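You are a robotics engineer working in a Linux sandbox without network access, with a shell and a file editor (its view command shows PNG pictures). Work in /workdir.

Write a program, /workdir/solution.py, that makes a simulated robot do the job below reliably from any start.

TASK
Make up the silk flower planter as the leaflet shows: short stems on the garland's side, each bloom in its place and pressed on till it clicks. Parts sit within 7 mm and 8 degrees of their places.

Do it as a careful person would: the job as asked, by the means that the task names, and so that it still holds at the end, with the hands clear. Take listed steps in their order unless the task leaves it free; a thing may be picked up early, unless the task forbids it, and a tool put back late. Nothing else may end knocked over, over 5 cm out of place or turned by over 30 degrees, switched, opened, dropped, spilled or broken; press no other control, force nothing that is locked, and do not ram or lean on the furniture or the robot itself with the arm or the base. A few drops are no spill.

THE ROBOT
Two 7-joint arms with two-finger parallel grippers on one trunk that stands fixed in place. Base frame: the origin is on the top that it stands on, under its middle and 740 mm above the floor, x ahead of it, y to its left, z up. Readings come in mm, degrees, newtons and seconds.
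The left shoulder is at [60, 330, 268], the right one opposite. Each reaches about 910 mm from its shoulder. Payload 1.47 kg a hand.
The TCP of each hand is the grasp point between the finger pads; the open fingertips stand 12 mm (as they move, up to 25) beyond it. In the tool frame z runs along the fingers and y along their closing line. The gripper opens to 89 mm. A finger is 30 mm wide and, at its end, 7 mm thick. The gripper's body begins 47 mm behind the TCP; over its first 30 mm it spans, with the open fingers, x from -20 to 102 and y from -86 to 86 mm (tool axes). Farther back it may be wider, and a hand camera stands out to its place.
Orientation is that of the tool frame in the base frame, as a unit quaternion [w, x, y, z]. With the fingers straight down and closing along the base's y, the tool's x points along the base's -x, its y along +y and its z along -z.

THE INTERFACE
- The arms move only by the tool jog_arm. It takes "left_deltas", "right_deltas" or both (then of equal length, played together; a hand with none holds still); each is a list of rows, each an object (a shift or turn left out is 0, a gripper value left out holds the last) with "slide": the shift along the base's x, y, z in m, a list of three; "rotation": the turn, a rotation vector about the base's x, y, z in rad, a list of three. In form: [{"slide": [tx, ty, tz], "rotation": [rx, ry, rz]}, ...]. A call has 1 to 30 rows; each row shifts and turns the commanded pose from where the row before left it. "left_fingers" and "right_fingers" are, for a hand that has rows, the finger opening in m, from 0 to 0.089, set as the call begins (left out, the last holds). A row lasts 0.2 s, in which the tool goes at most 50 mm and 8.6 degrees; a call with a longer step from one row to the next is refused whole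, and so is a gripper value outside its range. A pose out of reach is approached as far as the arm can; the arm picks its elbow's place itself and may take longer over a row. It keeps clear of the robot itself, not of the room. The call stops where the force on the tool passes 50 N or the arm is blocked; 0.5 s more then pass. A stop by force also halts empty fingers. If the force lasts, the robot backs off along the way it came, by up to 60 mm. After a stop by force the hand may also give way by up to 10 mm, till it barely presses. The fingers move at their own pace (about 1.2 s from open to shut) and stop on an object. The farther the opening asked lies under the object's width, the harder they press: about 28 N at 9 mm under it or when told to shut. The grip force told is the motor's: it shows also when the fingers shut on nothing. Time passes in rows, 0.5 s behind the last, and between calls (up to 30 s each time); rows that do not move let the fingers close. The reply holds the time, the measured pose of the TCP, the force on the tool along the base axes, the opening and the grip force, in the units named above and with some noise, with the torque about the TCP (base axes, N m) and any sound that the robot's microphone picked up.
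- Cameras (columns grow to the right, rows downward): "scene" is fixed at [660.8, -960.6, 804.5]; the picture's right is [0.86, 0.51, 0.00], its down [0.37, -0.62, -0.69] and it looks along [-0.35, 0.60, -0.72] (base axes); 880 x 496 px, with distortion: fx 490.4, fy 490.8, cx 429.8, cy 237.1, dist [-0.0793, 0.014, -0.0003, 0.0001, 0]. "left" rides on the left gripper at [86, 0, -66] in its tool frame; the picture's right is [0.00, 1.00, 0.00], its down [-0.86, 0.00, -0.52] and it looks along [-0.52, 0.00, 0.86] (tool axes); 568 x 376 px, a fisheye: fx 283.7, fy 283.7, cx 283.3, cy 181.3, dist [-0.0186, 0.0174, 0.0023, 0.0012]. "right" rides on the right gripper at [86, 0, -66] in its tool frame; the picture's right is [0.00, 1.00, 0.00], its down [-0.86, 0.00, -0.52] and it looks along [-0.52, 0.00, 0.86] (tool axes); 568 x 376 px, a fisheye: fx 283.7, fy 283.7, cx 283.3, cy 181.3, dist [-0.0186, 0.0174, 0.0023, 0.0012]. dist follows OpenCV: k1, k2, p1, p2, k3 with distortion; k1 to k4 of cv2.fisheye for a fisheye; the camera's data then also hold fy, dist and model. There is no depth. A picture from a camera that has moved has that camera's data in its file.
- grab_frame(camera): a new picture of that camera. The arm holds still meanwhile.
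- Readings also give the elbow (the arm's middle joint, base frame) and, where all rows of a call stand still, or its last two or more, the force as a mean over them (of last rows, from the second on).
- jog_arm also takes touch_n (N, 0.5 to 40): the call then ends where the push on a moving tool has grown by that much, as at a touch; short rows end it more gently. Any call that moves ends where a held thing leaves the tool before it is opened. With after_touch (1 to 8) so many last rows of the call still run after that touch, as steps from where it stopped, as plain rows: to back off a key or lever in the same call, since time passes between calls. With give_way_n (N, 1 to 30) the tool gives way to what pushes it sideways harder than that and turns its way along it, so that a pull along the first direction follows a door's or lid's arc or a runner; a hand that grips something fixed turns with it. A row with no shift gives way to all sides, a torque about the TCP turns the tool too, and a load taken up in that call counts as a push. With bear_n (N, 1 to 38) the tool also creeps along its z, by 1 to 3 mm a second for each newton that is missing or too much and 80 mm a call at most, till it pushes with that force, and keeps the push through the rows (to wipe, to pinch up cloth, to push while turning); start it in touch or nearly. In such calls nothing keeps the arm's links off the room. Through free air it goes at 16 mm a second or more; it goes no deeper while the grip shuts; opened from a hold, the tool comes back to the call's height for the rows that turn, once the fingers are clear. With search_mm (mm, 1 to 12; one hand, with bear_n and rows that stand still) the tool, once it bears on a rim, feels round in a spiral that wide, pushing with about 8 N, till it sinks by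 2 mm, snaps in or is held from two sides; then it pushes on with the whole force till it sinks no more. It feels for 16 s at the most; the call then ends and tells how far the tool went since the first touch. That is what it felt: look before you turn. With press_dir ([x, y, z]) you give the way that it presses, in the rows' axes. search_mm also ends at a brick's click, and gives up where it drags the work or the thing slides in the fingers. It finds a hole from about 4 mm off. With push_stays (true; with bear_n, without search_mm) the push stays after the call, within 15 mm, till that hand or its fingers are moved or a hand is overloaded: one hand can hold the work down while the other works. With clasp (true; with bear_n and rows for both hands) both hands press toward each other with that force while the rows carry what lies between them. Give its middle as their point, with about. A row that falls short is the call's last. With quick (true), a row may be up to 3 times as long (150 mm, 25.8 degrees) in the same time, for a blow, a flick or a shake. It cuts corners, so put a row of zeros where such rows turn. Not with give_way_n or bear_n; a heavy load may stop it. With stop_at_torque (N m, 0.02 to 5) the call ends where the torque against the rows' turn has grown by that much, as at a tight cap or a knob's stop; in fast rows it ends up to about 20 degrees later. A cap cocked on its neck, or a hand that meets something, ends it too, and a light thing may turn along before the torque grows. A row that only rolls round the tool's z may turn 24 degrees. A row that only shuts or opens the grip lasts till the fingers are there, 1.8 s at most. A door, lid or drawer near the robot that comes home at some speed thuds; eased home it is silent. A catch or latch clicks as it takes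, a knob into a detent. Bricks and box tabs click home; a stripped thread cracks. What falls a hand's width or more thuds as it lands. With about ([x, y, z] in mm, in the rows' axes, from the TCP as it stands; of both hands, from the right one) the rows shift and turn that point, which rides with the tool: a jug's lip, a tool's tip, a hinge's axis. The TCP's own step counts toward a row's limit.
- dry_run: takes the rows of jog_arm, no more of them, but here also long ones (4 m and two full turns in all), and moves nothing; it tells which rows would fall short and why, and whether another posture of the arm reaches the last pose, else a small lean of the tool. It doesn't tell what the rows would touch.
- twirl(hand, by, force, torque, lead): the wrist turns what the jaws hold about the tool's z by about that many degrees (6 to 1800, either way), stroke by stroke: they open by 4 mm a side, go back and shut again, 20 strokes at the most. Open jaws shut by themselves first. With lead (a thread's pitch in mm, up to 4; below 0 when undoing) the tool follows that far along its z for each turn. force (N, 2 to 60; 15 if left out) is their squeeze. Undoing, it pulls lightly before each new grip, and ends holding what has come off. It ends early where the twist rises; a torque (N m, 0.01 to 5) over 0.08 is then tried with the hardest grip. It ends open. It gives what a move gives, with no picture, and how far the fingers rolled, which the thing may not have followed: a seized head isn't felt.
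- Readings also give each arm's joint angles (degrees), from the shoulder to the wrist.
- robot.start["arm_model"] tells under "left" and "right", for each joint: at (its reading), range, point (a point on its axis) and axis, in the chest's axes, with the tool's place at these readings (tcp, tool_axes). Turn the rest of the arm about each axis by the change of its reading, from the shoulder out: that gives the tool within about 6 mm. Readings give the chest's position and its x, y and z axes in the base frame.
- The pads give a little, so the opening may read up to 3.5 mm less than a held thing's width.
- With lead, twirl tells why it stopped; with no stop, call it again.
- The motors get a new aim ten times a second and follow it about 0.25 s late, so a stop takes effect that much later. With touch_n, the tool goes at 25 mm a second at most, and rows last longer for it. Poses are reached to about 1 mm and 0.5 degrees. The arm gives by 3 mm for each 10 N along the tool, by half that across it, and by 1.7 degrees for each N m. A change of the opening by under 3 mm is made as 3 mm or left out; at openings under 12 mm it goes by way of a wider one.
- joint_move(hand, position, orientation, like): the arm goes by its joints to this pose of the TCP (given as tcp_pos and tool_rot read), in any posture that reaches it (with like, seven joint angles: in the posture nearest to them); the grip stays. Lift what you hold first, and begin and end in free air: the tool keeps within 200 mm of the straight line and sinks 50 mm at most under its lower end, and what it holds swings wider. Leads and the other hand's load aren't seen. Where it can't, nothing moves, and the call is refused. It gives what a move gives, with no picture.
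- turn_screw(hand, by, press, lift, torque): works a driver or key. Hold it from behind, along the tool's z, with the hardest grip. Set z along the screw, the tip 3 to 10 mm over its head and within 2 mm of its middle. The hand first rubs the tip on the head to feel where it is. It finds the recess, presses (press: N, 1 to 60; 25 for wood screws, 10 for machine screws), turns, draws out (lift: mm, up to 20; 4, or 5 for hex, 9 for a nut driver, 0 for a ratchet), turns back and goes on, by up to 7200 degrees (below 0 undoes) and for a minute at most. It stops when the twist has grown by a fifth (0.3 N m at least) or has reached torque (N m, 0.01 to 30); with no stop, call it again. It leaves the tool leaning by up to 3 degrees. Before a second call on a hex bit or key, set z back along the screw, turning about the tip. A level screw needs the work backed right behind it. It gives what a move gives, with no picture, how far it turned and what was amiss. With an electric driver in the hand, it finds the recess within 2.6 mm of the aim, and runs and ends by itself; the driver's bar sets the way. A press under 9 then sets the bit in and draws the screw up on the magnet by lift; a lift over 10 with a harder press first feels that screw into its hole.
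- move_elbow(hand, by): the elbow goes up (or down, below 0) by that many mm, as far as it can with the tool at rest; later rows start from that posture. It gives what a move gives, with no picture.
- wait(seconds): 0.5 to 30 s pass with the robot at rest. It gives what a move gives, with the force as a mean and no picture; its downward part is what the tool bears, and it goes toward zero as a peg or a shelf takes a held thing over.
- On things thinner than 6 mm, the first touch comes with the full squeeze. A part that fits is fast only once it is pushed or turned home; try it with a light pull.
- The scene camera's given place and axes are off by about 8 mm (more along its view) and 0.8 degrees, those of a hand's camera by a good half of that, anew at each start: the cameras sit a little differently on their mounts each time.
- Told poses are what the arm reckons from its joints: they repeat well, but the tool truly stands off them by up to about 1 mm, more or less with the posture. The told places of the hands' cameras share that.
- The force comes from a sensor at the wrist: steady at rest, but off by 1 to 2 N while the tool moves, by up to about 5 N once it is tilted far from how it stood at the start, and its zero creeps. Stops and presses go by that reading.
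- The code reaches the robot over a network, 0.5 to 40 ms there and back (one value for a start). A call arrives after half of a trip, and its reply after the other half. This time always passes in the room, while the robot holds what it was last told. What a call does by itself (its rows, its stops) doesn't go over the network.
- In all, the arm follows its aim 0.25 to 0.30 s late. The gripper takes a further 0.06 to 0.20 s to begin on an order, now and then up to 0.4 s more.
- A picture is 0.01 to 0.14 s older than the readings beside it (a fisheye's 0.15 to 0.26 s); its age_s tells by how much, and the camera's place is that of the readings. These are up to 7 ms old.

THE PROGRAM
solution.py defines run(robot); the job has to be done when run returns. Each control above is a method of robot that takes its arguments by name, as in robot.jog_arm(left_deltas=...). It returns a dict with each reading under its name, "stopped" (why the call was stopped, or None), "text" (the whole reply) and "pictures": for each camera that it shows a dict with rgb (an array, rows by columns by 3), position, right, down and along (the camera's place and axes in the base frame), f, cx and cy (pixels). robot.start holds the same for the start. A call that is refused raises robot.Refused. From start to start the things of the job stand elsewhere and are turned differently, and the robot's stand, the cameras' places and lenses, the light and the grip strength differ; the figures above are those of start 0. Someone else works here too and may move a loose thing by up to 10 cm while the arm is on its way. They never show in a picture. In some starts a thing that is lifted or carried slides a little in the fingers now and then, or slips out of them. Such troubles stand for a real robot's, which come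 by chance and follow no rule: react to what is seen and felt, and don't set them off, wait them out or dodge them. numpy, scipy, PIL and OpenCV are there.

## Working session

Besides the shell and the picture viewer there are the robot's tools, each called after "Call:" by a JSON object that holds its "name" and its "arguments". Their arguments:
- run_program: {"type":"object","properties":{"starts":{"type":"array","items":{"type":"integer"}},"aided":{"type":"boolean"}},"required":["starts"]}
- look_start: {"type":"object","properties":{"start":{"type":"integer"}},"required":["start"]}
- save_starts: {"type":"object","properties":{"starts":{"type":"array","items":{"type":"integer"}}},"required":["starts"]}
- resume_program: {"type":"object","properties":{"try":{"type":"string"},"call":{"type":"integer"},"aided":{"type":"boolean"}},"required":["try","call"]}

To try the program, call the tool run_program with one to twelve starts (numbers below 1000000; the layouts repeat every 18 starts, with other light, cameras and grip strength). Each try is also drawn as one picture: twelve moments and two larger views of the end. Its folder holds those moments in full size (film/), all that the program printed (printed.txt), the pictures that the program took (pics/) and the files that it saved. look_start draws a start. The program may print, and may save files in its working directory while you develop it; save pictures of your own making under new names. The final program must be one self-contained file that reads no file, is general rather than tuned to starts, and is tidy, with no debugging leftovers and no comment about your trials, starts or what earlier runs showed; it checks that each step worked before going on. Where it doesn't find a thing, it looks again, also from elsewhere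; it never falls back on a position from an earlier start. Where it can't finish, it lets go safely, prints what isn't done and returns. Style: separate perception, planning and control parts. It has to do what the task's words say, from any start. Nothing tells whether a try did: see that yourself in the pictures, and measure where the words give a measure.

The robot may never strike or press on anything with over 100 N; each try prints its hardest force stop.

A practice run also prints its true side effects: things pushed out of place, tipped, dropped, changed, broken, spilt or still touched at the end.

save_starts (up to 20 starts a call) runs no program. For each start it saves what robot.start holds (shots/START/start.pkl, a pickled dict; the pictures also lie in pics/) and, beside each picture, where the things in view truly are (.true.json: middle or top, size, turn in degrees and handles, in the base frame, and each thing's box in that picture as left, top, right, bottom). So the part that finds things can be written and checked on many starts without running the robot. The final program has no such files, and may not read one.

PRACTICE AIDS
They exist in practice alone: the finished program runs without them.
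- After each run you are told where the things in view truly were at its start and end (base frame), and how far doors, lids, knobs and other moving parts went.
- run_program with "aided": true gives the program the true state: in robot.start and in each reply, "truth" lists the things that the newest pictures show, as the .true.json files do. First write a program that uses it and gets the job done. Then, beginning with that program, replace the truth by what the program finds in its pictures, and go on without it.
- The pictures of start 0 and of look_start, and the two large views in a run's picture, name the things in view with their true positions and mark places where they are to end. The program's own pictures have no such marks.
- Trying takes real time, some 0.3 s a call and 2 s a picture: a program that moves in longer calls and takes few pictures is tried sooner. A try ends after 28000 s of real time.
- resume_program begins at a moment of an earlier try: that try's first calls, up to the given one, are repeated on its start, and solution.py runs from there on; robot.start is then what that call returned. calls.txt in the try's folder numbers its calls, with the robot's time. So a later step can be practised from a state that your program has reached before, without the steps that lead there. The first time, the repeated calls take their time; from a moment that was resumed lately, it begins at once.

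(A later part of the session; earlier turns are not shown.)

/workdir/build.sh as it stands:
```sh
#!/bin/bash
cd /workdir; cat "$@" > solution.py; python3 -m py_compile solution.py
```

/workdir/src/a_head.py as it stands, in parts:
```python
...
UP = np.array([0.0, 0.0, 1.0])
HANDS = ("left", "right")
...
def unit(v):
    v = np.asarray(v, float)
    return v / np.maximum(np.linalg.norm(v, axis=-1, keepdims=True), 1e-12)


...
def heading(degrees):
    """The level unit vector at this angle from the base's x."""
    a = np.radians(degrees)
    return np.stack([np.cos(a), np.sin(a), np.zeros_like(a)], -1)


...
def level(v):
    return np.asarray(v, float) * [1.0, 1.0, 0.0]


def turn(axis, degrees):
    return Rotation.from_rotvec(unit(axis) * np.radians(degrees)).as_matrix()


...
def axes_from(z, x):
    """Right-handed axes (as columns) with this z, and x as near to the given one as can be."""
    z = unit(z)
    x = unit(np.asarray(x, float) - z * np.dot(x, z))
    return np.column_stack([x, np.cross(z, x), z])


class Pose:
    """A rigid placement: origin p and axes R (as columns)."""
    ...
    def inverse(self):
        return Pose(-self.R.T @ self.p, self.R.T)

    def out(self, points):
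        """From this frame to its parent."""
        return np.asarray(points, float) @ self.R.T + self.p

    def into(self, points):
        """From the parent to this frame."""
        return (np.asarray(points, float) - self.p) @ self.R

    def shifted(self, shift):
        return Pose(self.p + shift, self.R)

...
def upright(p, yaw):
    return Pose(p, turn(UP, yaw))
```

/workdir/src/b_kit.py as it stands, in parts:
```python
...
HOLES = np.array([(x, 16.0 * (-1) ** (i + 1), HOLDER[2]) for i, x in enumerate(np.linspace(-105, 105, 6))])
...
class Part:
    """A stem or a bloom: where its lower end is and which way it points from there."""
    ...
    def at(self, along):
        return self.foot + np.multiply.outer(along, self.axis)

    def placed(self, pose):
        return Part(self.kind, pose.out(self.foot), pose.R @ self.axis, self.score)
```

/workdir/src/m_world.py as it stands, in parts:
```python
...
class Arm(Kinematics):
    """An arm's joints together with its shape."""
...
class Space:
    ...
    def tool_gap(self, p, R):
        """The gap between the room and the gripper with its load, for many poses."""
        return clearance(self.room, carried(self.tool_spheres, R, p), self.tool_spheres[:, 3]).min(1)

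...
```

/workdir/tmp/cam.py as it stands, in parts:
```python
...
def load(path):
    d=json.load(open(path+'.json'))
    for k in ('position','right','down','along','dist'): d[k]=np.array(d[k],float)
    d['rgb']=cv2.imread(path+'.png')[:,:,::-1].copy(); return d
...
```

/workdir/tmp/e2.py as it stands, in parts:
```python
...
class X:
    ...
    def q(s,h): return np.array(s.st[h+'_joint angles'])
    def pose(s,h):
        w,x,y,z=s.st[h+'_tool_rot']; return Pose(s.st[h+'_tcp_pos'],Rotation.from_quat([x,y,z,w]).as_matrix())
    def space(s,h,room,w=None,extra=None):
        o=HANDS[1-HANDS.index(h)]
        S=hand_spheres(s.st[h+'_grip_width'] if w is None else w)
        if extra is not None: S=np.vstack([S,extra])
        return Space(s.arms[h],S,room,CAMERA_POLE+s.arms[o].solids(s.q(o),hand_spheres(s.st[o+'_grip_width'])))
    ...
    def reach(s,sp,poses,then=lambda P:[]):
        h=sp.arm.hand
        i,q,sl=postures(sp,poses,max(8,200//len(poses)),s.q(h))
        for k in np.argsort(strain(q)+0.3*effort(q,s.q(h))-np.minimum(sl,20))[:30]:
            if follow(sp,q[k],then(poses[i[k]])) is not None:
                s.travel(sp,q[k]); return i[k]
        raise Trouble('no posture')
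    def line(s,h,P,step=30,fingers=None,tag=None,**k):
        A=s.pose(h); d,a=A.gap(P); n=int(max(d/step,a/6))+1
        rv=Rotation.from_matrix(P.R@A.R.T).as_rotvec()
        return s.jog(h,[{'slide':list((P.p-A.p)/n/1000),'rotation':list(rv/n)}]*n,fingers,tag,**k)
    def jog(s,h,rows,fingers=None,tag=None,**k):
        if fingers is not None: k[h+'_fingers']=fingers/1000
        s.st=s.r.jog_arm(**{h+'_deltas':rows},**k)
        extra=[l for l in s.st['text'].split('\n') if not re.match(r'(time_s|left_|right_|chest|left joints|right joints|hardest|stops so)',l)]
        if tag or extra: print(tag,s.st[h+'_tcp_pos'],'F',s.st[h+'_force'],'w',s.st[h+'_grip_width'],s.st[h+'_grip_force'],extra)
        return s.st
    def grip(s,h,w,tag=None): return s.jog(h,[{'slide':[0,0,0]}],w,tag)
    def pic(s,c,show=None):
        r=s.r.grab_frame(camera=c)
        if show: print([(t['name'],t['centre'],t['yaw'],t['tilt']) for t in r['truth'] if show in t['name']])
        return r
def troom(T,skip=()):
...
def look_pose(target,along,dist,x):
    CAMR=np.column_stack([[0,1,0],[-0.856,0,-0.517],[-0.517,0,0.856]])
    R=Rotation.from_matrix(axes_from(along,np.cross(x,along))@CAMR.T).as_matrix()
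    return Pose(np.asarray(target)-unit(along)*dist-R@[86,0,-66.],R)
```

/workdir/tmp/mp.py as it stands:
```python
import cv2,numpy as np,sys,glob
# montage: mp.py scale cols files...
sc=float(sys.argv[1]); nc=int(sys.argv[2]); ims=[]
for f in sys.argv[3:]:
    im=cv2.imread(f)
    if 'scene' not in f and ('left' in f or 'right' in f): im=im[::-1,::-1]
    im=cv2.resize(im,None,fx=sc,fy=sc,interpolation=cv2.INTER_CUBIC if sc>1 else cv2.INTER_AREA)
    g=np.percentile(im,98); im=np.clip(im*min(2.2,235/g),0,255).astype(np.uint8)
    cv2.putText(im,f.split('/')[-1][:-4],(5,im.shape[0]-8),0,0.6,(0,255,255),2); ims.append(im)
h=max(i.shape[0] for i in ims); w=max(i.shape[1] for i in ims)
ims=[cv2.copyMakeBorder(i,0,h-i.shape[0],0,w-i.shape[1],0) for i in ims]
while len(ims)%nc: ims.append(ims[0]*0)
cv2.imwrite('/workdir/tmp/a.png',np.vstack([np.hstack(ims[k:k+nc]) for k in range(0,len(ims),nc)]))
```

Call:
{"name": "resume_program", "arguments": {"try": "runs/007_start6", "call": 29, "aided": true}}

```text
start 6: the program ran to its end; ended at 87 s after 36 calls; force stops 0; side effects: sf stem1 is still touched; picture: runs/008_start6/film.png
truly, at the start (base frame, mm): garland planter middle [380.0, -290.0, 26.0], turned -45.0 degrees; stem holder middle [445.0, -233.0, 31.0], turned -43.0 degrees; short stem middle [92.0, -223.0, 12.0], turned -27.0 degrees; long stem middle [384.0, -37.0, 11.0], turned -50.0 degrees; short stem middle [206.0, -352.0, 12.0], turned 162.0 degrees; long stem middle [570.0, -189.0, 8.0], turned 82.0 degrees; short stem middle [335.0, -422.0, 12.0], turned -121.0 degrees; long stem middle [334.0, 68.0, 11.0], turned 32.0 degrees; silk bloom middle [724.0, -484.0, 20.0], turned 125.0 degrees; silk bloom middle [561.0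, -383.0, 30.0], turned 163.0 degrees; silk bloom middle [652.0, -577.0, 20.0], turned -100.0 degrees; silk bloom middle [447.0, -512.0, 20.0], turned -30.0 degrees; silk bloom middle [499.0, -564.0, 20.0], turned 171.0 degrees; silk bloom middle [567.0, -627.0, 20.0], turned -72.0 degrees; planter leaflet middle [666.0, -73.0, 133.0], turned -38.0 degrees; stem block middle [202.0, -103.0, 18.0], turned -45.0 degrees
truly, at the end (base frame, mm): garland planter middle [380.0, -290.0, 26.0], turned -45.0 degrees; stem holder middle [379.0, -290.0, 39.0], turned -45.0 degrees; short stem middle [92.0, -223.0, 12.0], turned -27.0 degrees; long stem middle [344.0, -229.0, 163.0], turned 115.0 degrees; short stem middle [206.0, -352.0, 12.0], turned 162.0 degrees; long stem middle [570.0, -189.0, 8.0], turned 82.0 degrees; short stem middle [335.0, -422.0, 12.0], turned -121.0 degrees; long stem middle [334.0, 68.0, 11.0], turned 32.0 degrees; silk bloom middle [724.0, -484.0, 20.0], turned 125.0 degrees; silk bloom middle [561.0, -383.0, 30.0], turned 163.0 degrees; silk bloom middle [652.0, -577.0, 20.0], turned -100.0 degrees; silk bloom middle [447.0, -512.0, 20.0], turned -30.0 degrees; silk bloom middle [499.0, -564.0, 20.0], turned 171.0 degrees; silk bloom middle [567.0, -627.0, 20.0], turned -72.0 degrees; stem block middle [202.0, -103.0, 18.0], turned -45.0 degrees; bloom board middle [569.0, -470.0, 12.0], turned -45.0 degrees
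 [353.5, -250.5, 146.0] F [-1.8, -0.2, 14.9] w 6.0 22.9 []
     [('garland', [380.0, -290.0, 26.0], -45.0, 0), ('stem ho', [381.0, -290.0, 39.0], -45.0, 0), ('long st', [347.0, -228.0, 160.0], 108.0, 1)] T [0.31, 0.19, 0.01]
start f-1 [352.2, -250.7, 150.6] F [-0.3, -0.3, -0.3] w 6.0 22.7 []
 d5 [351.3, -251.6, 146.4] F [-0.2, -0.3, -0.4] w 6.0 22.5 []
 d7 [353.0, -251.1, 146.0] F [-1.9, -0.5, 5.2] w 6.0 23.4 []
 d9 [353.4, -251.8, 145.6] F [-2.3, 0.6, 12.4] w 6.0 23.0 []
     [('garland', [380.0, -290.0, 26.0], -45.0, 0), ('stem ho', [382.0, -290.0, 39.0], -45.0, 0), ('long st', [347.0, -230.0, 159.0], 109.0, 1)] T [0.39, 0.19, -0.02]
start f+1 [351.2, -249.4, 150.8] F [-0.3, -0.3, -0.6] w 6.0 23.0 []
 d5 [351.8, -249.4, 146.2] F [-0.5, -0.3, -0.4] w 6.0 23.0 []
 d7 [351.9, -249.6, 146.0] F [-2.0, -0.3, 5.1] w 6.0 22.7 []
 d9 [352.4, -249.8, 145.7] F [-2.0, -0.2, 12.6] w 6.0 22.8 []
     [('garland', [380.0, -290.0, 26.0], -45.0, 0), ('stem ho', [381.0, -290.0, 39.0], -45.0, 0), ('long st', [346.0, -228.0, 160.0], 109.0, 1)] T [0.26, 0.11, -0.06]
start y1.5 [350.0, -251.1, 151.0] F [-0.3, 0.0, -0.4] w 6.0 22.9 []
 d5 [350.8, -250.6, 146.7] F [-0.7, 0.0, -0.4] w 6.0 22.9 []
 d7 [351.1, -250.8, 146.1] F [-1.9, -0.6, 5.5] w 6.0 23.0 []
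 d9 [352.0, -251.1, 145.7] F [-1.9, 0.6, 14.9] w 6.0 23.1 []
     [('garland', [380.0, -290.0, 26.0], -45.0, 0), ('stem ho', [382.0, -290.0, 39.0], -45.0, 0), ('long st', [346.0, -229.0, 160.0], 109.0, 2)] T [0.39, 0.17, -0.06]
search y2.5 [348.0, -250.6, 150.0] F [-0.3, -0.2, -0.5] w 6.0 23.0 []
 s [351.3, -252.8, 100.7] F [-0.1, -0.1, 0.3] w 6.0 22.7 ['the right tool went since the first touch: [2.6, -2.4, -45.1]', 'stopped in row 2 (right hand): it sank and bears again, or is held from two sides; the commanded pose is now the measured one']
12.399999999999991
     [('garland', [380.0, -290.0, 26.0], -45.0, 0), ('stem ho', [379.0, -290.0, 39.0], -45.0, 0), ('long st', [345.0, -231.0, 115.0], 109.0, 1)] T [0.01, 0.02, -0.02]
search f2.5 [351.2, -248.5, 151.0] F [-0.6, -0.1, -0.5] w 6.0 23.0 []
 s [350.6, -251.2, 102.9] F [-0.7, -0.4, 0.5] w 6.0 23.5 ['the right tool went since the first touch: [-1.6, -2.6, -42.7]', 'stopped in row 2 (right hand): it sank and bears again, or is held from two sides; the commanded pose is now the measured one']
10.099999999999994
     [('garland', [380.0, -290.0, 26.0], -45.0, 0), ('stem ho', [379.0, -289.0, 39.0], -45.0, 0), ('long st', [343.0, -229.0, 114.0], 115.0, 1)] T [0.04, -0.04, -0.09]
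```

```bash
cd /workdir && python3 - <<'E'
import pickle
s=pickle.load(open('shots/6/start.pkl','rb'))
open('tmp/model.py','w').write('MODEL=%r\n'%s['arm_model'])
E
cat > tmp/e2d.py <<'E'
T0=[{'name':'garland planter','centre':[380,-290,26],'size':[270,76,52],'yaw':-45,'tilt':0},{'name':'stem holder','centre':[381,-291,39],'size':[250,56,70],'yaw':-45,'tilt':0},
{'name':'planter leaflet','centre':[666,-73,133],'yaw':-38},{'name':'long stem','centre':[359,-244,149],'yaw':101,'tilt':13},{'name':'short stem','centre':[352,-287,87],'yaw':0,'tilt':0},
{'name':'stem block','centre':[202,-103,18],'size':[170,104,36],'yaw':-45}]
def run(robot):
    x=X(robot); h='right'; o='left'; x.arms={k:Arm(k,MODEL[k],[0,0,268]) for k in HANDS}
    room=troom(T0)
    tip=upright((381,-291,8),-45).out(HOLES[2])+UP*(124-45)
    B=np.array([652,-577,0.])
    x.grip(h,64)
    G=[Pose(B+UP*38,axes_from(-UP,heading(a))) for a in range(0,360,30)]
    g=G[x.reach(x.space(h,room),[g.shifted(60*UP) for g in G])]; x.pic(h)
    x.line(h,g,tag='down'); 
    for w in (46,43,40,35): x.grip(h,w,'grip%d'%w)
    x.pic(h,'bloom'); held=x.pose(h).into(B)
    x.line(h,g.shifted(80*UP),tag='lift')
    sp=x.space(h,room,extra=np.array([[0,0,14,24.]]))
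    C=[Pose(tip+UP*15-R@held,R) for R in [axes_from(-UP,heading(a)) for a in range(0,360,20)]]
    C=[c for c in C if sp.tool_gap((c.p+UP*20)[None],c.R[None])[0]>8 and x.space(h,troom(T0[:4])).tool_gap((c.p-UP*25)[None],c.R[None])[0]>3]
    c=C[x.reach(sp,[c.shifted(20*UP) for c in C])]; x.line(h,c,tag='hover')
    V=[look_pose(tip,heading(a)-UP*0.15,190,-UP) for a in range(-120,-20,10)]
    spo=x.space(o,room); V=[v for v in V if spo.tool_gap(v.p[None],v.R[None])[0]>15]
    x.reach(spo,V); x.pic(o); print('call hover',x.st['time_s'])
    x.line(h,c.shifted(-26*UP),step=3,touch_n=3,tag='touch'); x.pic(o)
    x.jog(h,[{'slide':[0,0,0]}]*2,tag=' s',bear_n=25,search_mm=4); x.pic(o)
    print(x.st['text'])
    x.grip(h,64,'open'); x.line(h,x.pose(h).shifted(50*UP)); x.pic(o,'bloom')
E
./build.sh src/{a_head,b_kit,k_kin,l_body,m_world,n_route}.py tmp/model.py tmp/e2.py tmp/e2d.py
```

```text
(no output)
```

Call:
{"name": "resume_program", "arguments": {"try": "runs/007_start6", "call": 59, "aided": true}}

```text
start 6: the program crashed; ended at 82 s after 14 calls; force stops 0; side effects: sf bloom2 is still touched; picture: runs/009_start6/film.png
truly, at the start (base frame, mm): garland planter middle [380.0, -290.0, 26.0], turned -45.0 degrees; stem holder middle [445.0, -233.0, 31.0], turned -43.0 degrees; short stem middle [92.0, -223.0, 12.0], turned -27.0 degrees; long stem middle [384.0, -37.0, 11.0], turned -50.0 degrees; short stem middle [206.0, -352.0, 12.0], turned 162.0 degrees; long stem middle [570.0, -189.0, 8.0], turned 82.0 degrees; short stem middle [335.0, -422.0, 12.0], turned -121.0 degrees; long stem middle [334.0, 68.0, 11.0], turned 32.0 degrees; silk bloom middle [724.0, -484.0, 20.0], turned 125.0 degrees; silk bloom middle [561.0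, -383.0, 30.0], turned 163.0 degrees; silk bloom middle [652.0, -577.0, 20.0], turned -100.0 degrees; silk bloom middle [447.0, -512.0, 20.0], turned -30.0 degrees; silk bloom middle [499.0, -564.0, 20.0], turned 171.0 degrees; silk bloom middle [567.0, -627.0, 20.0], turned -72.0 degrees; planter leaflet middle [666.0, -73.0, 133.0], turned -38.0 degrees; stem block middle [202.0, -103.0, 18.0], turned -45.0 degrees
truly, at the end (base frame, mm): garland planter middle [380.0, -290.0, 26.0], turned -45.0 degrees; stem holder middle [381.0, -291.0, 39.0], turned -45.0 degrees; short stem middle [92.0, -223.0, 12.0], turned -27.0 degrees; long stem middle [347.0, -231.0, 115.0], turned 101.0 degrees; short stem middle [206.0, -352.0, 12.0], turned 162.0 degrees; long stem middle [570.0, -189.0, 8.0], turned 82.0 degrees; short stem middle [351.0, -284.0, 87.0], turned 146.0 degrees; long stem middle [334.0, 68.0, 11.0], turned 32.0 degrees; silk bloom middle [724.0, -484.0, 20.0], turned 125.0 degrees; silk bloom middle [561.0, -383.0, 30.0], turned 163.0 degrees; silk bloom middle [355.0, -287.0, 184.0], turned -130.0 degrees; silk bloom middle [447.0, -512.0, 20.0], turned -30.0 degrees; silk bloom middle [499.0, -564.0, 20.0], turned 171.0 degrees; silk bloom middle [567.0, -627.0, 20.0], turned -72.0 degrees; stem block middle [202.0, -103.0, 18.0], turned -45.0 degrees; bloom board middle [569.0, -470.0, 12.0], turned -45.0 degrees
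down [653.3, -577.8, 38.4] F [0.1, -0.2, 0.1] w 64.4 0.0 []
grip46 [652.6, -577.4, 38.4] F [-0.3, -0.3, -0.1] w 46.4 0.1 []
grip43 [652.6, -577.4, 38.4] F [-0.2, -0.2, 0.0] w 43.5 0.3 []
grip40 [652.6, -577.4, 38.6] F [-0.1, -0.3, 0.1] w 43.5 11.9 []
grip35 [652.6, -577.4, 38.6] F [-0.3, -0.2, 0.2] w 43.5 23.4 []
[('silk bloom', [724.0, -484.0, 20.0], 125.0, 0), ('silk bloom', [561.0, -383.0, 30.0], 163.0, 0), ('silk bloom', [653.0, -576.0, 20.0], -100.0, 0), ('silk bloom', [447.0, -512.0, 20.0], -30.0, 0), ('silk bloom', [499.0, -564.0, 20.0], 171.0, 0), ('silk bloom', [567.0, -627.0, 20.0], -72.0, 0), ('bloom board', [569.0, -470.0, 12.0], -45.0, 0)]
lift [651.6, -576.2, 117.4] F [-0.4, 0.2, -0.7] w 43.5 23.1 []
hover [355.3, -288.1, 202.6] F [-0.6, -0.1, 0.0] w 43.5 23.3 []
Traceback (most recent call last):
  File "solution.py", line 652, in run
    x.reach(spo,V); x.pic(o); print('call hover',x.st['time_s'])
    ~~~~~~~^^^^^^^
  File "solution.py", line 592, in reach
    raise Trouble('no posture')
<run_path>.Trouble: no posture
```

```bash
cd /workdir && tail -2 runs/009_start6/calls.txt; python3 - <<'E'
s=open('tmp/e2d.py').read()
a=s.index("    B=np.array"); b=s.index("    V=[look")
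s=s[:a]+"    c=x.pose(h); print(x.q(h),x.q(o))\n"+s[b:]
s=s.replace("V=[look_pose(tip,heading(a)-UP*0.15,190,-UP) for a in range(-120,-20,10)]","V=[look_pose(tip,heading(a)-UP*e,d,u*UP) for a in range(-180,20,15) for e in (0.1,0.3) for d in (170,240) for u in (1,-1)]")
open('tmp/e2d.py','w').write(s)
E
./build.sh src/{a_head,b_kit,k_kin,l_body,m_world,n_route}.py tmp/model.py tmp/e2.py tmp/e2d.py
```

```text
72 81.3 s joint_move
73 82.1 s jog_arm
```

Call:
{"name": "resume_program", "arguments": {"try": "runs/009_start6", "call": 73, "aided": true}}

```text
start 6: the program ran to its end; ended at 109 s after 10 calls; force stops 0; side effects: none; picture: runs/010_start6/film.png
truly, at the start (base frame, mm): garland planter middle [380.0, -290.0, 26.0], turned -45.0 degrees; stem holder middle [445.0, -233.0, 31.0], turned -43.0 degrees; short stem middle [92.0, -223.0, 12.0], turned -27.0 degrees; long stem middle [384.0, -37.0, 11.0], turned -50.0 degrees; short stem middle [206.0, -352.0, 12.0], turned 162.0 degrees; long stem middle [570.0, -189.0, 8.0], turned 82.0 degrees; short stem middle [335.0, -422.0, 12.0], turned -121.0 degrees; long stem middle [334.0, 68.0, 11.0], turned 32.0 degrees; silk bloom middle [724.0, -484.0, 20.0], turned 125.0 degrees; silk bloom middle [561.0, -383.0, 30.0], turned 163.0 degrees; silk bloom middle [652.0, -577.0, 20.0], turned -100.0 degrees; silk bloom middle [447.0, -512.0, 20.0], turned -30.0 degrees; silk bloom middle [499.0, -564.0, 20.0], turned 171.0 degrees; silk bloom middle [567.0, -627.0, 20.0], turned -72.0 degrees; planter leaflet middle [666.0, -73.0, 133.0], turned -38.0 degrees; stem block middle [202.0, -103.0, 18.0], turned -45.0 degrees
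truly, at the end (base frame, mm): garland planter middle [380.0, -290.0, 26.0], turned -45.0 degrees; stem holder middle [381.0, -290.0, 39.0], turned -45.0 degrees; short stem middle [92.0, -223.0, 12.0], turned -27.0 degrees; long stem middle [347.0, -231.0, 115.0], turned 101.0 degrees; short stem middle [206.0, -352.0, 12.0], turned 162.0 degrees; long stem middle [570.0, -189.0, 8.0], turned 82.0 degrees; short stem middle [351.0, -285.0, 87.0], turned 154.0 degrees; long stem middle [334.0, 68.0, 11.0], turned 32.0 degrees; silk bloom middle [724.0, -484.0, 20.0], turned 125.0 degrees; silk bloom middle [561.0, -383.0, 30.0], turned 163.0 degrees; silk bloom middle [356.0, -288.0, 161.0], turned -130.0 degrees; silk bloom middle [447.0, -512.0, 20.0], turned -30.0 degrees; silk bloom middle [499.0, -564.0, 20.0], turned 171.0 degrees; silk bloom middle [567.0, -627.0, 20.0], turned -72.0 degrees; stem block middle [202.0, -103.0, 18.0], turned -45.0 degrees; bloom board middle [569.0, -470.0, 12.0], turned -45.0 degrees
[  6.7 -33.2   1.3 151.3   0.7  62.   67.7] [ 41.6 -42.    1.2 132.3   0.7  89.8 -77.8]
call hover 85.7
touch [355.5, -288.4, 179.6] F [-0.5, -0.4, 1.4] w 43.5 23.0 ["stopped in row 9 (right hand): the force on the tool changed by as much as was asked; the commanded pose now lies on the row's line, as far along as the tool got"]
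 s [358.0, -288.7, 178.9] F [0.1, 0.2, 9.7] w 43.2 23.6 ['the right tool went since the first touch: [1.2, -0.4, -0.5]']
time_s: 105.5
left_tcp_pos: [250.3, -226.3, 226.4]
left_tool_rot: [0.347, 0.243, 0.901, -0.091]
left_force: [-0.2, -0.2, -0.2]
left_mean force: [-0.22, -0.13, -0.21]
left_torque: [0.0, -0.04, 0.01]
left_grip_width: 88.7
left_grip_force: 0.0
left_joint angles: [76.0, 8.5, 2.5, 117.8, -56.7, 37.4, -90.1]
left_elbow: [80.8, 236.9, 550.0]
right_tcp_pos: [358.0, -288.7, 178.9]
right_tool_rot: [-0.001, 0.868, -0.497, 0.0]
right_force: [0.1, 0.2, 9.7]
right_mean force: [-0.87, -0.2, 8.02]
right_torque: [0.05, 0.16, 0.01]
right_grip_width: 43.2
right_grip_force: 23.6
right_joint angles: [6.1, -30.9, 1.7, 153.7, 1.2, 57.1, 66.5]
right_elbow: [-44.9, -340.0, 545.9]
right joints allow a turn about the tool's z of: [130.0, -300.0]
the right tool went since the first touch: [1.2, -0.4, -0.5]
chest position: [-0.0, -0.0, 267.8]
chest axes: [[1.0, 0.0, 0.0001], [0.0, 1.0, -0.0001], [-0.0001, 0.0001, 1.0]]
open [358.0, -288.4, 179.5] F [-0.3, -0.5, 0.0] w 63.9 0.0 []
[('silk bloom', [724.0, -484.0, 20.0], 125.0, 0), ('silk bloom', [561.0, -383.0, 30.0], 163.0, 0), ('silk bloom', [356.0, -288.0, 161.0], -130.0, 0), ('silk bloom', [447.0, -512.0, 20.0], -30.0, 0), ('silk bloom', [499.0, -564.0, 20.0], 171.0, 0), ('silk bloom', [567.0, -627.0, 20.0], -72.0, 0), ('bloom board', [569.0, -470.0, 12.0], -45.0, 0)]
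```

```bash
cd /workdir && cat runs/010_start6/calls.txt | tail -11 | tr '\n' ';'; python3 tmp/mp.py 1.5 2 $(ls runs/010_start6/pics/*left.png | tail -4)
```

```text
73 82.1 s jog_arm;74 83.5 s joint_move;75 85.7 s joint_move;76 85.7 s grab_frame;77 88.2 s jog_arm;78 88.3 s grab_frame;79 105.5 s jog_arm;80 105.5 s grab_frame;81 107.8 s jog_arm;82 108.7 s jog_arm;83 108.8 s grab_frame;
```

View /workdir/tmp/a.png

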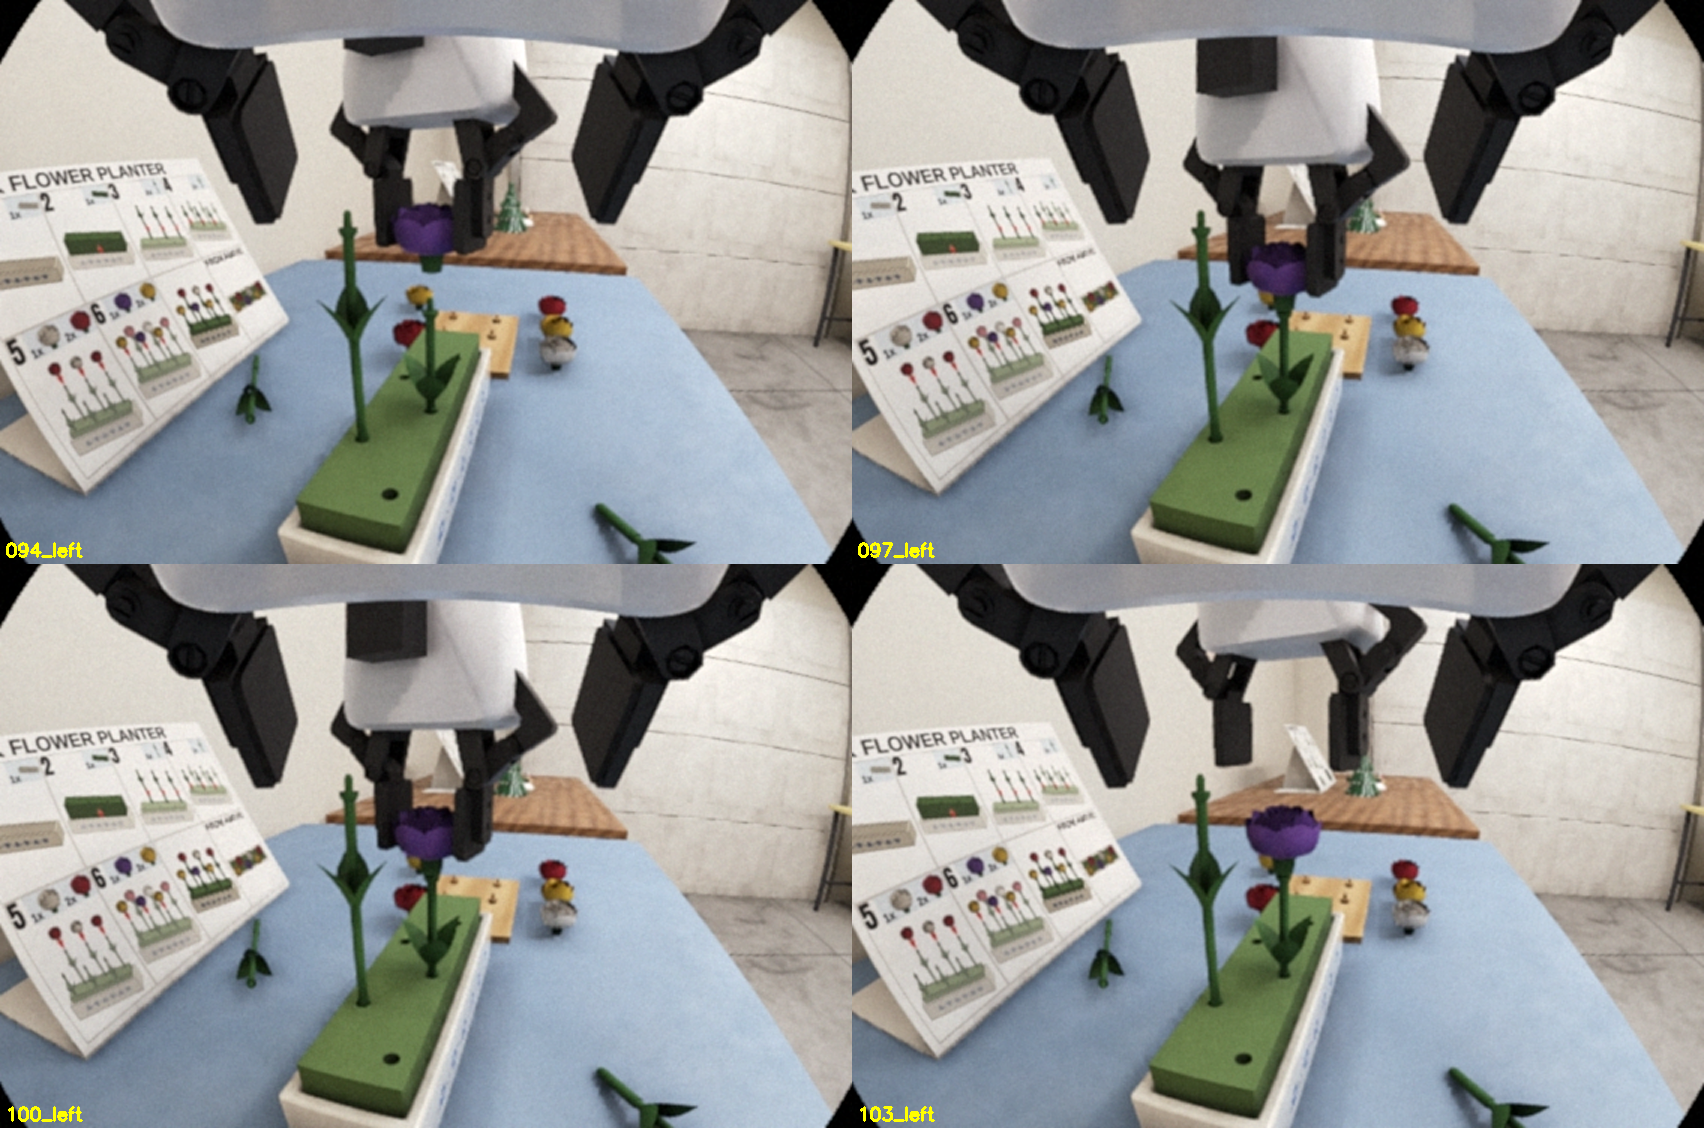

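```bash
cd /workdir && cat > tmp/e2e.py <<'E'
def run(robot):
    x=X(robot); h='right'; c=x.pose(h).shifted(-11*UP); x.line(h,c)
    def tr(): print('    ',[(t['name'][:7],t['centre'],t['tilt']) for t in x.pic('left')['truth'] if t['centre'][2]>80 and t['name'][:2] in('sh','si')])
    for off in ((1.5,0),(-1.5,0),(0,1.5),(0,-1.5),(2.5,0),(-2.5,0),(0,2.5),(0,-2.5),(0,4),(0,-4)):
        P=c.shifted([*off,0]); x.line(h,P); x.line(h,P)
        r=robot.jog_arm(right_deltas=[{'slide':[0,0,-0.003]}]*5,touch_n=3); x.st=r; print(off,r['right_tcp_pos'],r['right_force'])
        x.line(h,x.pose(h).shifted(UP*(c.p[2]-x.pose(h).p[2])))
    x.line(h,c); x.line(h,c); x.line(h,c.shifted(-15*UP),step=3,touch_n=3)
    for k in range(9):
        x.jog(h,[{'slide':[0,0,-0.0012]}],tag='p%d'%k)
        if x.st[h+'_force'][2]>38: break
    tr()
    x.line(h,x.pose(h).shifted(UP*10),step=2,tag='up'); x.line(h,x.pose(h).shifted(UP*10),step=2,tag='up'); tr()
E
./build.sh src/{a_head,b_kit,k_kin,l_body,m_world,n_route}.py tmp/model.py tmp/e2.py tmp/e2e.py
```

```text
(no output)
```

Call:
{"name": "resume_program", "arguments": {"try": "runs/010_start6", "call": 76, "aided": true}}

```text
start 6: the program ran to its end; ended at 139 s after 57 calls; force stops 0; side effects: sf bloom2 is still touched; picture: runs/011_start6/film.png
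truly, at the start (base frame, mm): garland planter middle [380.0, -290.0, 26.0], turned -45.0 degrees; stem holder middle [445.0, -233.0, 31.0], turned -43.0 degrees; short stem middle [92.0, -223.0, 12.0], turned -27.0 degrees; long stem middle [384.0, -37.0, 11.0], turned -50.0 degrees; short stem middle [206.0, -352.0, 12.0], turned 162.0 degrees; long stem middle [570.0, -189.0, 8.0], turned 82.0 degrees; short stem middle [335.0, -422.0, 12.0], turned -121.0 degrees; long stem middle [334.0, 68.0, 11.0], turned 32.0 degrees; silk bloom middle [724.0, -484.0, 20.0], turned 125.0 degrees; silk bloom middle [561.0, -383.0, 30.0], turned 163.0 degrees; silk bloom middle [652.0, -577.0, 20.0], turned -100.0 degrees; silk bloom middle [447.0, -512.0, 20.0], turned -30.0 degrees; silk bloom middle [499.0, -564.0, 20.0], turned 171.0 degrees; silk bloom middle [567.0, -627.0, 20.0], turned -72.0 degrees; planter leaflet middle [666.0, -73.0, 133.0], turned -38.0 degrees; stem block middle [202.0, -103.0, 18.0], turned -45.0 degrees
truly, at the end (base frame, mm): garland planter middle [380.0, -290.0, 26.0], turned -45.0 degrees; stem holder middle [380.0, -291.0, 39.0], turned -45.0 degrees; short stem middle [92.0, -223.0, 12.0], turned -27.0 degrees; long stem middle [346.0, -231.0, 115.0], turned 101.0 degrees; short stem middle [206.0, -352.0, 12.0], turned 162.0 degrees; long stem middle [570.0, -189.0, 8.0], turned 82.0 degrees; short stem middle [350.0, -285.0, 98.0], turned 146.0 degrees; long stem middle [334.0, 68.0, 11.0], turned 32.0 degrees; silk bloom middle [724.0, -484.0, 20.0], turned 125.0 degrees; silk bloom middle [561.0, -383.0, 30.0], turned 163.0 degrees; silk bloom middle [354.0, -287.0, 171.0], turned -131.0 degrees; silk bloom middle [447.0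, -512.0, 20.0], turned -30.0 degrees; silk bloom middle [499.0, -564.0, 20.0], turned 171.0 degrees; silk bloom middle [567.0, -627.0, 20.0], turned -72.0 degrees; stem block middle [202.0, -103.0, 18.0], turned -45.0 degrees; bloom board middle [569.0, -470.0, 12.0], turned -45.0 degrees
(1.5, 0) [356.6, -288.3, 179.6] [-0.3, -0.2, 1.1]
(-1.5, 0) [354.5, -287.8, 180.1] [-0.4, -0.5, 1.4]
(0, 1.5) [356.3, -287.0, 187.2] [-0.5, -0.1, 0.8]
(0, -1.5) [356.0, -289.4, 179.6] [-0.3, 0.1, 1.7]
(2.5, 0) [358.3, -288.0, 179.7] [-0.6, 0.1, 1.1]
(-2.5, 0) [352.8, -287.9, 180.0] [-0.2, 0.0, 1.4]
(0, 2.5) [355.9, -285.1, 187.3] [-0.3, 0.0, 0.8]
(0, -2.5) [355.5, -291.2, 187.3] [-0.4, -0.1, 1.0]
(0, 4) [355.5, -284.3, 187.1] [-0.5, -0.5, 0.8]
(0, -4) [356.2, -292.4, 187.3] [-0.2, -0.4, 1.4]
None [356.1, -287.8, 179.4] F [-0.4, -0.3, 1.2] w 43.2 22.7 ["stopped in row 6 (right hand): the force on the tool changed by as much as was asked; the commanded pose now lies on the row's line, as far along as the tool got"]
p0 [355.1, -288.4, 179.7] F [-0.1, -0.1, 2.3] w 43.2 23.1 []
p1 [355.5, -288.3, 179.6] F [-0.2, -0.1, 4.1] w 43.2 22.9 []
p2 [355.8, -287.7, 179.4] F [-0.6, -0.5, 6.5] w 43.2 23.2 []
p3 [356.0, -287.7, 179.3] F [-0.7, -0.2, 8.0] w 43.2 22.9 []
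p4 [357.2, -287.6, 178.9] F [-1.3, 0.0, 11.8] w 43.2 23.0 []
p5 [357.2, -287.3, 178.8] F [-1.0, -0.2, 13.0] w 43.2 23.2 []
p6 [357.6, -287.2, 178.8] F [-1.1, -0.6, 14.7] w 43.2 23.5 []
p7 [358.1, -287.8, 178.5] F [-1.0, -0.2, 16.4] w 43.2 23.1 []
p8 [358.0, -287.8, 177.8] F [-1.6, -0.2, 17.9] w 43.2 23.4 ['heard: snap']
     [('short s', [352.0, -285.0, 87.0], 1), ('silk bl', [357.0, -287.0, 159.0], 0)]
up [355.3, -288.3, 178.4] F [0.2, 0.1, 0.9] w 43.2 22.7 []
up [355.0, -288.1, 188.9] F [-0.2, 0.1, 0.0] w 43.2 23.4 []
     [('short s', [350.0, -285.0, 98.0], 1), ('silk bl', [354.0, -287.0, 171.0], 1)]
```

```bash
cd /workdir && cat > tmp/e2f.py <<'E'
def run(robot):
    x=X(robot); T=x.T; get=lambda n:[t for t in T if t['name']==n]
    H=get('stem holder')[0]; room=troom(T); h='right'; o='left'
    x.reach(x.space(o,room),[Pose((200,250,380),axes_from(-UP,heading(a))) for a in range(0,360,30)])
    HP=upright(level(H['centre']),H['yaw'])
    t=[t for t in get('short stem') if t['tilt']==0][0]; room=troom(T,[t])
    st=Part('short',upright((202,-103,0),-45).out([0,-32,4]),UP)
    x.grip(h,26); sp=x.space(h,room); al=35
    C=[]
    for a in range(0,360,20):
        R=axes_from(heading(a)*np.sin(np.radians(al))-UP*np.cos(np.radians(al)),-UP)
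        C.append(Pose(st.at(114)-R@[-4,0,8],R))
    C=[c for c in C if sp.tool_gap(c.p[None],c.R[None])[0]>8]
    P=C[x.reach(sp,[c.shifted(-c.R[:,2]*50) for c in C])]; x.pic(h)
    x.line(h,P); x.line(h,P,tag='at'); x.pic(h); x.grip(h,0,'grip'); x.pic(h,'short'); held=st.placed(x.pose(h).inverse())
    x.line(h,P.shifted(90*UP),tag='lift'); x.pic(h,'short')
    sp=x.space(h,room,extra=np.array([[*held.at(s),8] for s in np.arange(8,st.length,10)]))
    top=HP.out(HOLES[2]); cand=[]
    for a in range(0,360,15):
        Rz=turn(UP,a)@P.R; cand.append(Pose(top+40*UP-Rz@held.foot,Rz))
    cand=[c for c in cand if sp.tool_gap(c.p[None],c.R[None])[0]>20]
    C=cand[x.reach(sp,cand,lambda c:[c.shifted(-60*UP)])]
    F=unit(level(C.R[:,2])); Y=C.R[:,1]
    for name,off in (('f2',2*F),('y2',2*Y),('f-2',-2*F)):
        x.line(h,C.shifted(-36*UP+off),tag='hover '+name); t=x.st['time_s']
        x.jog(h,[{'slide':[0,0,0]}]*2,tag=' s',bear_n=4,search_mm=4,press_dir=[0,0,-1]); print(x.st['time_s']-t)
        print([(t['centre'],t['yaw'],t['tilt']) for t in x.pic(h)['truth'] if t['centre'][2]>28 and 'stem' in t['name']])
        x.line(h,x.pose(h).shifted(UP*(C.p[2]-30-x.pose(h).p[2])),step=10)
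E
./build.sh src/{a_head,b_kit,k_kin,l_body,m_world,n_route}.py tmp/e2.py tmp/e2f.py
```

```text
(no output)
```

Call:
{"name": "run_program", "arguments": {"starts": [0], "aided": true}}

```text
start 0: the program ran to its end; ended at 80 s after 26 calls; force stops 0; side effects: sf stem2 is still touched; picture: runs/012_start0/film.png
truly, at the start (base frame, mm): garland planter middle [323.0, -425.0, 26.0], turned -132.0 degrees; stem holder middle [441.0, -217.0, 31.0], turned 149.0 degrees; short stem middle [164.0, -197.0, 12.0], turned -41.0 degrees; long stem middle [217.0, 60.0, 11.0], turned -24.0 degrees; short stem middle [182.0, -128.0, 66.0], turned -45.0 degrees; long stem middle [61.0, -202.0, 11.0], turned -40.0 degrees; short stem middle [269.0, -274.0, 12.0], turned -155.0 degrees; long stem middle [311.0, -34.0, 11.0], turned -87.0 degrees; silk bloom middle [551.0, -592.0, 20.0], turned -121.0 degrees; silk bloom middle [494.0, -547.0, 20.0], turned 102.0 degrees; silk bloom middle [702.0, -412.0, 20.0], turned -176.0 degrees; silk bloom middle [631.0, -378.0, 20.0], turned -142.0 degrees; silk bloom middle [531.0, -377.0, 30.0], turned -38.0 degrees; silk bloom middle [663.0, -575.0, 20.0], turned -35.0 degrees; planter leaflet middle [550.0, -11.0, 133.0], turned -45.0 degrees; stem block middle [202.0, -103.0, 18.0], turned -45.0 degrees
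truly, at the end (base frame, mm): garland planter middle [323.0, -425.0, 26.0], turned -132.0 degrees; stem holder middle [440.0, -218.0, 31.0], turned 149.0 degrees; short stem middle [164.0, -197.0, 12.0], turned -41.0 degrees; long stem middle [217.0, 60.0, 11.0], turned -24.0 degrees; short stem middle [463.0, -217.0, 137.0], turned -141.0 degrees; long stem middle [61.0, -202.0, 11.0], turned -40.0 degrees; short stem middle [269.0, -274.0, 12.0], turned -155.0 degrees; long stem middle [311.0, -34.0, 11.0], turned -88.0 degrees; silk bloom middle [551.0, -592.0, 20.0], turned -121.0 degrees; silk bloom middle [494.0, -547.0, 20.0], turned 102.0 degrees; silk bloom middle [702.0, -412.0, 20.0], turned -176.0 degrees; silk bloom middle [631.0, -378.0, 20.0], turned -142.0 degrees; silk bloom middle [531.0, -377.0, 30.0], turned -38.0 degrees; silk bloom middle [663.0, -575.0, 20.0], turned -35.0 degrees; planter leaflet middle [550.0, -11.0, 133.0], turned -45.0 degrees; bloom board middle [569.0, -470.0, 12.0], turned -45.0 degrees
at [185.5, -130.5, 122.7] F [-1.5, 2.0, 1.4] w 26.5 0.0 []
grip [185.6, -130.5, 122.7] F [-1.5, 2.1, 1.5] w 9.5 27.2 []
[('short stem', [164.0, -197.0, 12.0], -41.0, 78), ('short stem', [182.0, -128.0, 66.0], -45.0, 0), ('short stem', [269.0, -274.0, 12.0], -155.0, 78)]
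lift [185.1, -130.9, 212.4] F [-1.4, 2.1, 0.5] w 9.5 27.7 []
[('short stem', [164.0, -197.0, 12.0], -41.0, 78), ('short stem', [182.0, -129.0, 156.0], -45.0, 1), ('short stem', [269.0, -274.0, 12.0], -155.0, 78)]
hover f2 [463.5, -217.8, 184.2] F [-1.1, 3.2, -0.4] w 9.5 27.8 []
 s [464.1, -217.1, 178.9] F [-1.0, 2.1, 3.3] w 9.5 28.1 ['the right tool went since the first touch: [0.1, 0.7, -1.4]']
17.599999999999998
[([441.0, -217.0, 31.0], 149.0, 0), ([466.0, -214.0, 124.0], -141.0, 1)]
hover y2 [461.7, -218.7, 184.7] F [-0.6, 2.9, -0.3] w 9.5 28.2 []
 s [461.9, -218.2, 177.5] F [-0.2, 2.7, 2.7] w 9.5 27.9 ['the right tool went since the first touch: [-0.6, 0.5, -1.5]']
17.799999999999997
[([441.0, -217.0, 31.0], 149.0, 0), ([463.0, -214.0, 124.0], -142.0, 1)]
hover f-2 [461.8, -221.5, 184.3] F [-0.3, 3.1, -0.8] w 9.5 28.5 []
 s [461.8, -220.5, 131.4] F [-0.1, 1.7, 3.2] w 9.2 27.7 ['the right tool went since the first touch: [-0.9, 0.6, -1.0]']
23.300000000000004
[([441.0, -218.0, 31.0], 149.0, 0), ([464.0, -217.0, 79.0], -142.0, 1)]
```

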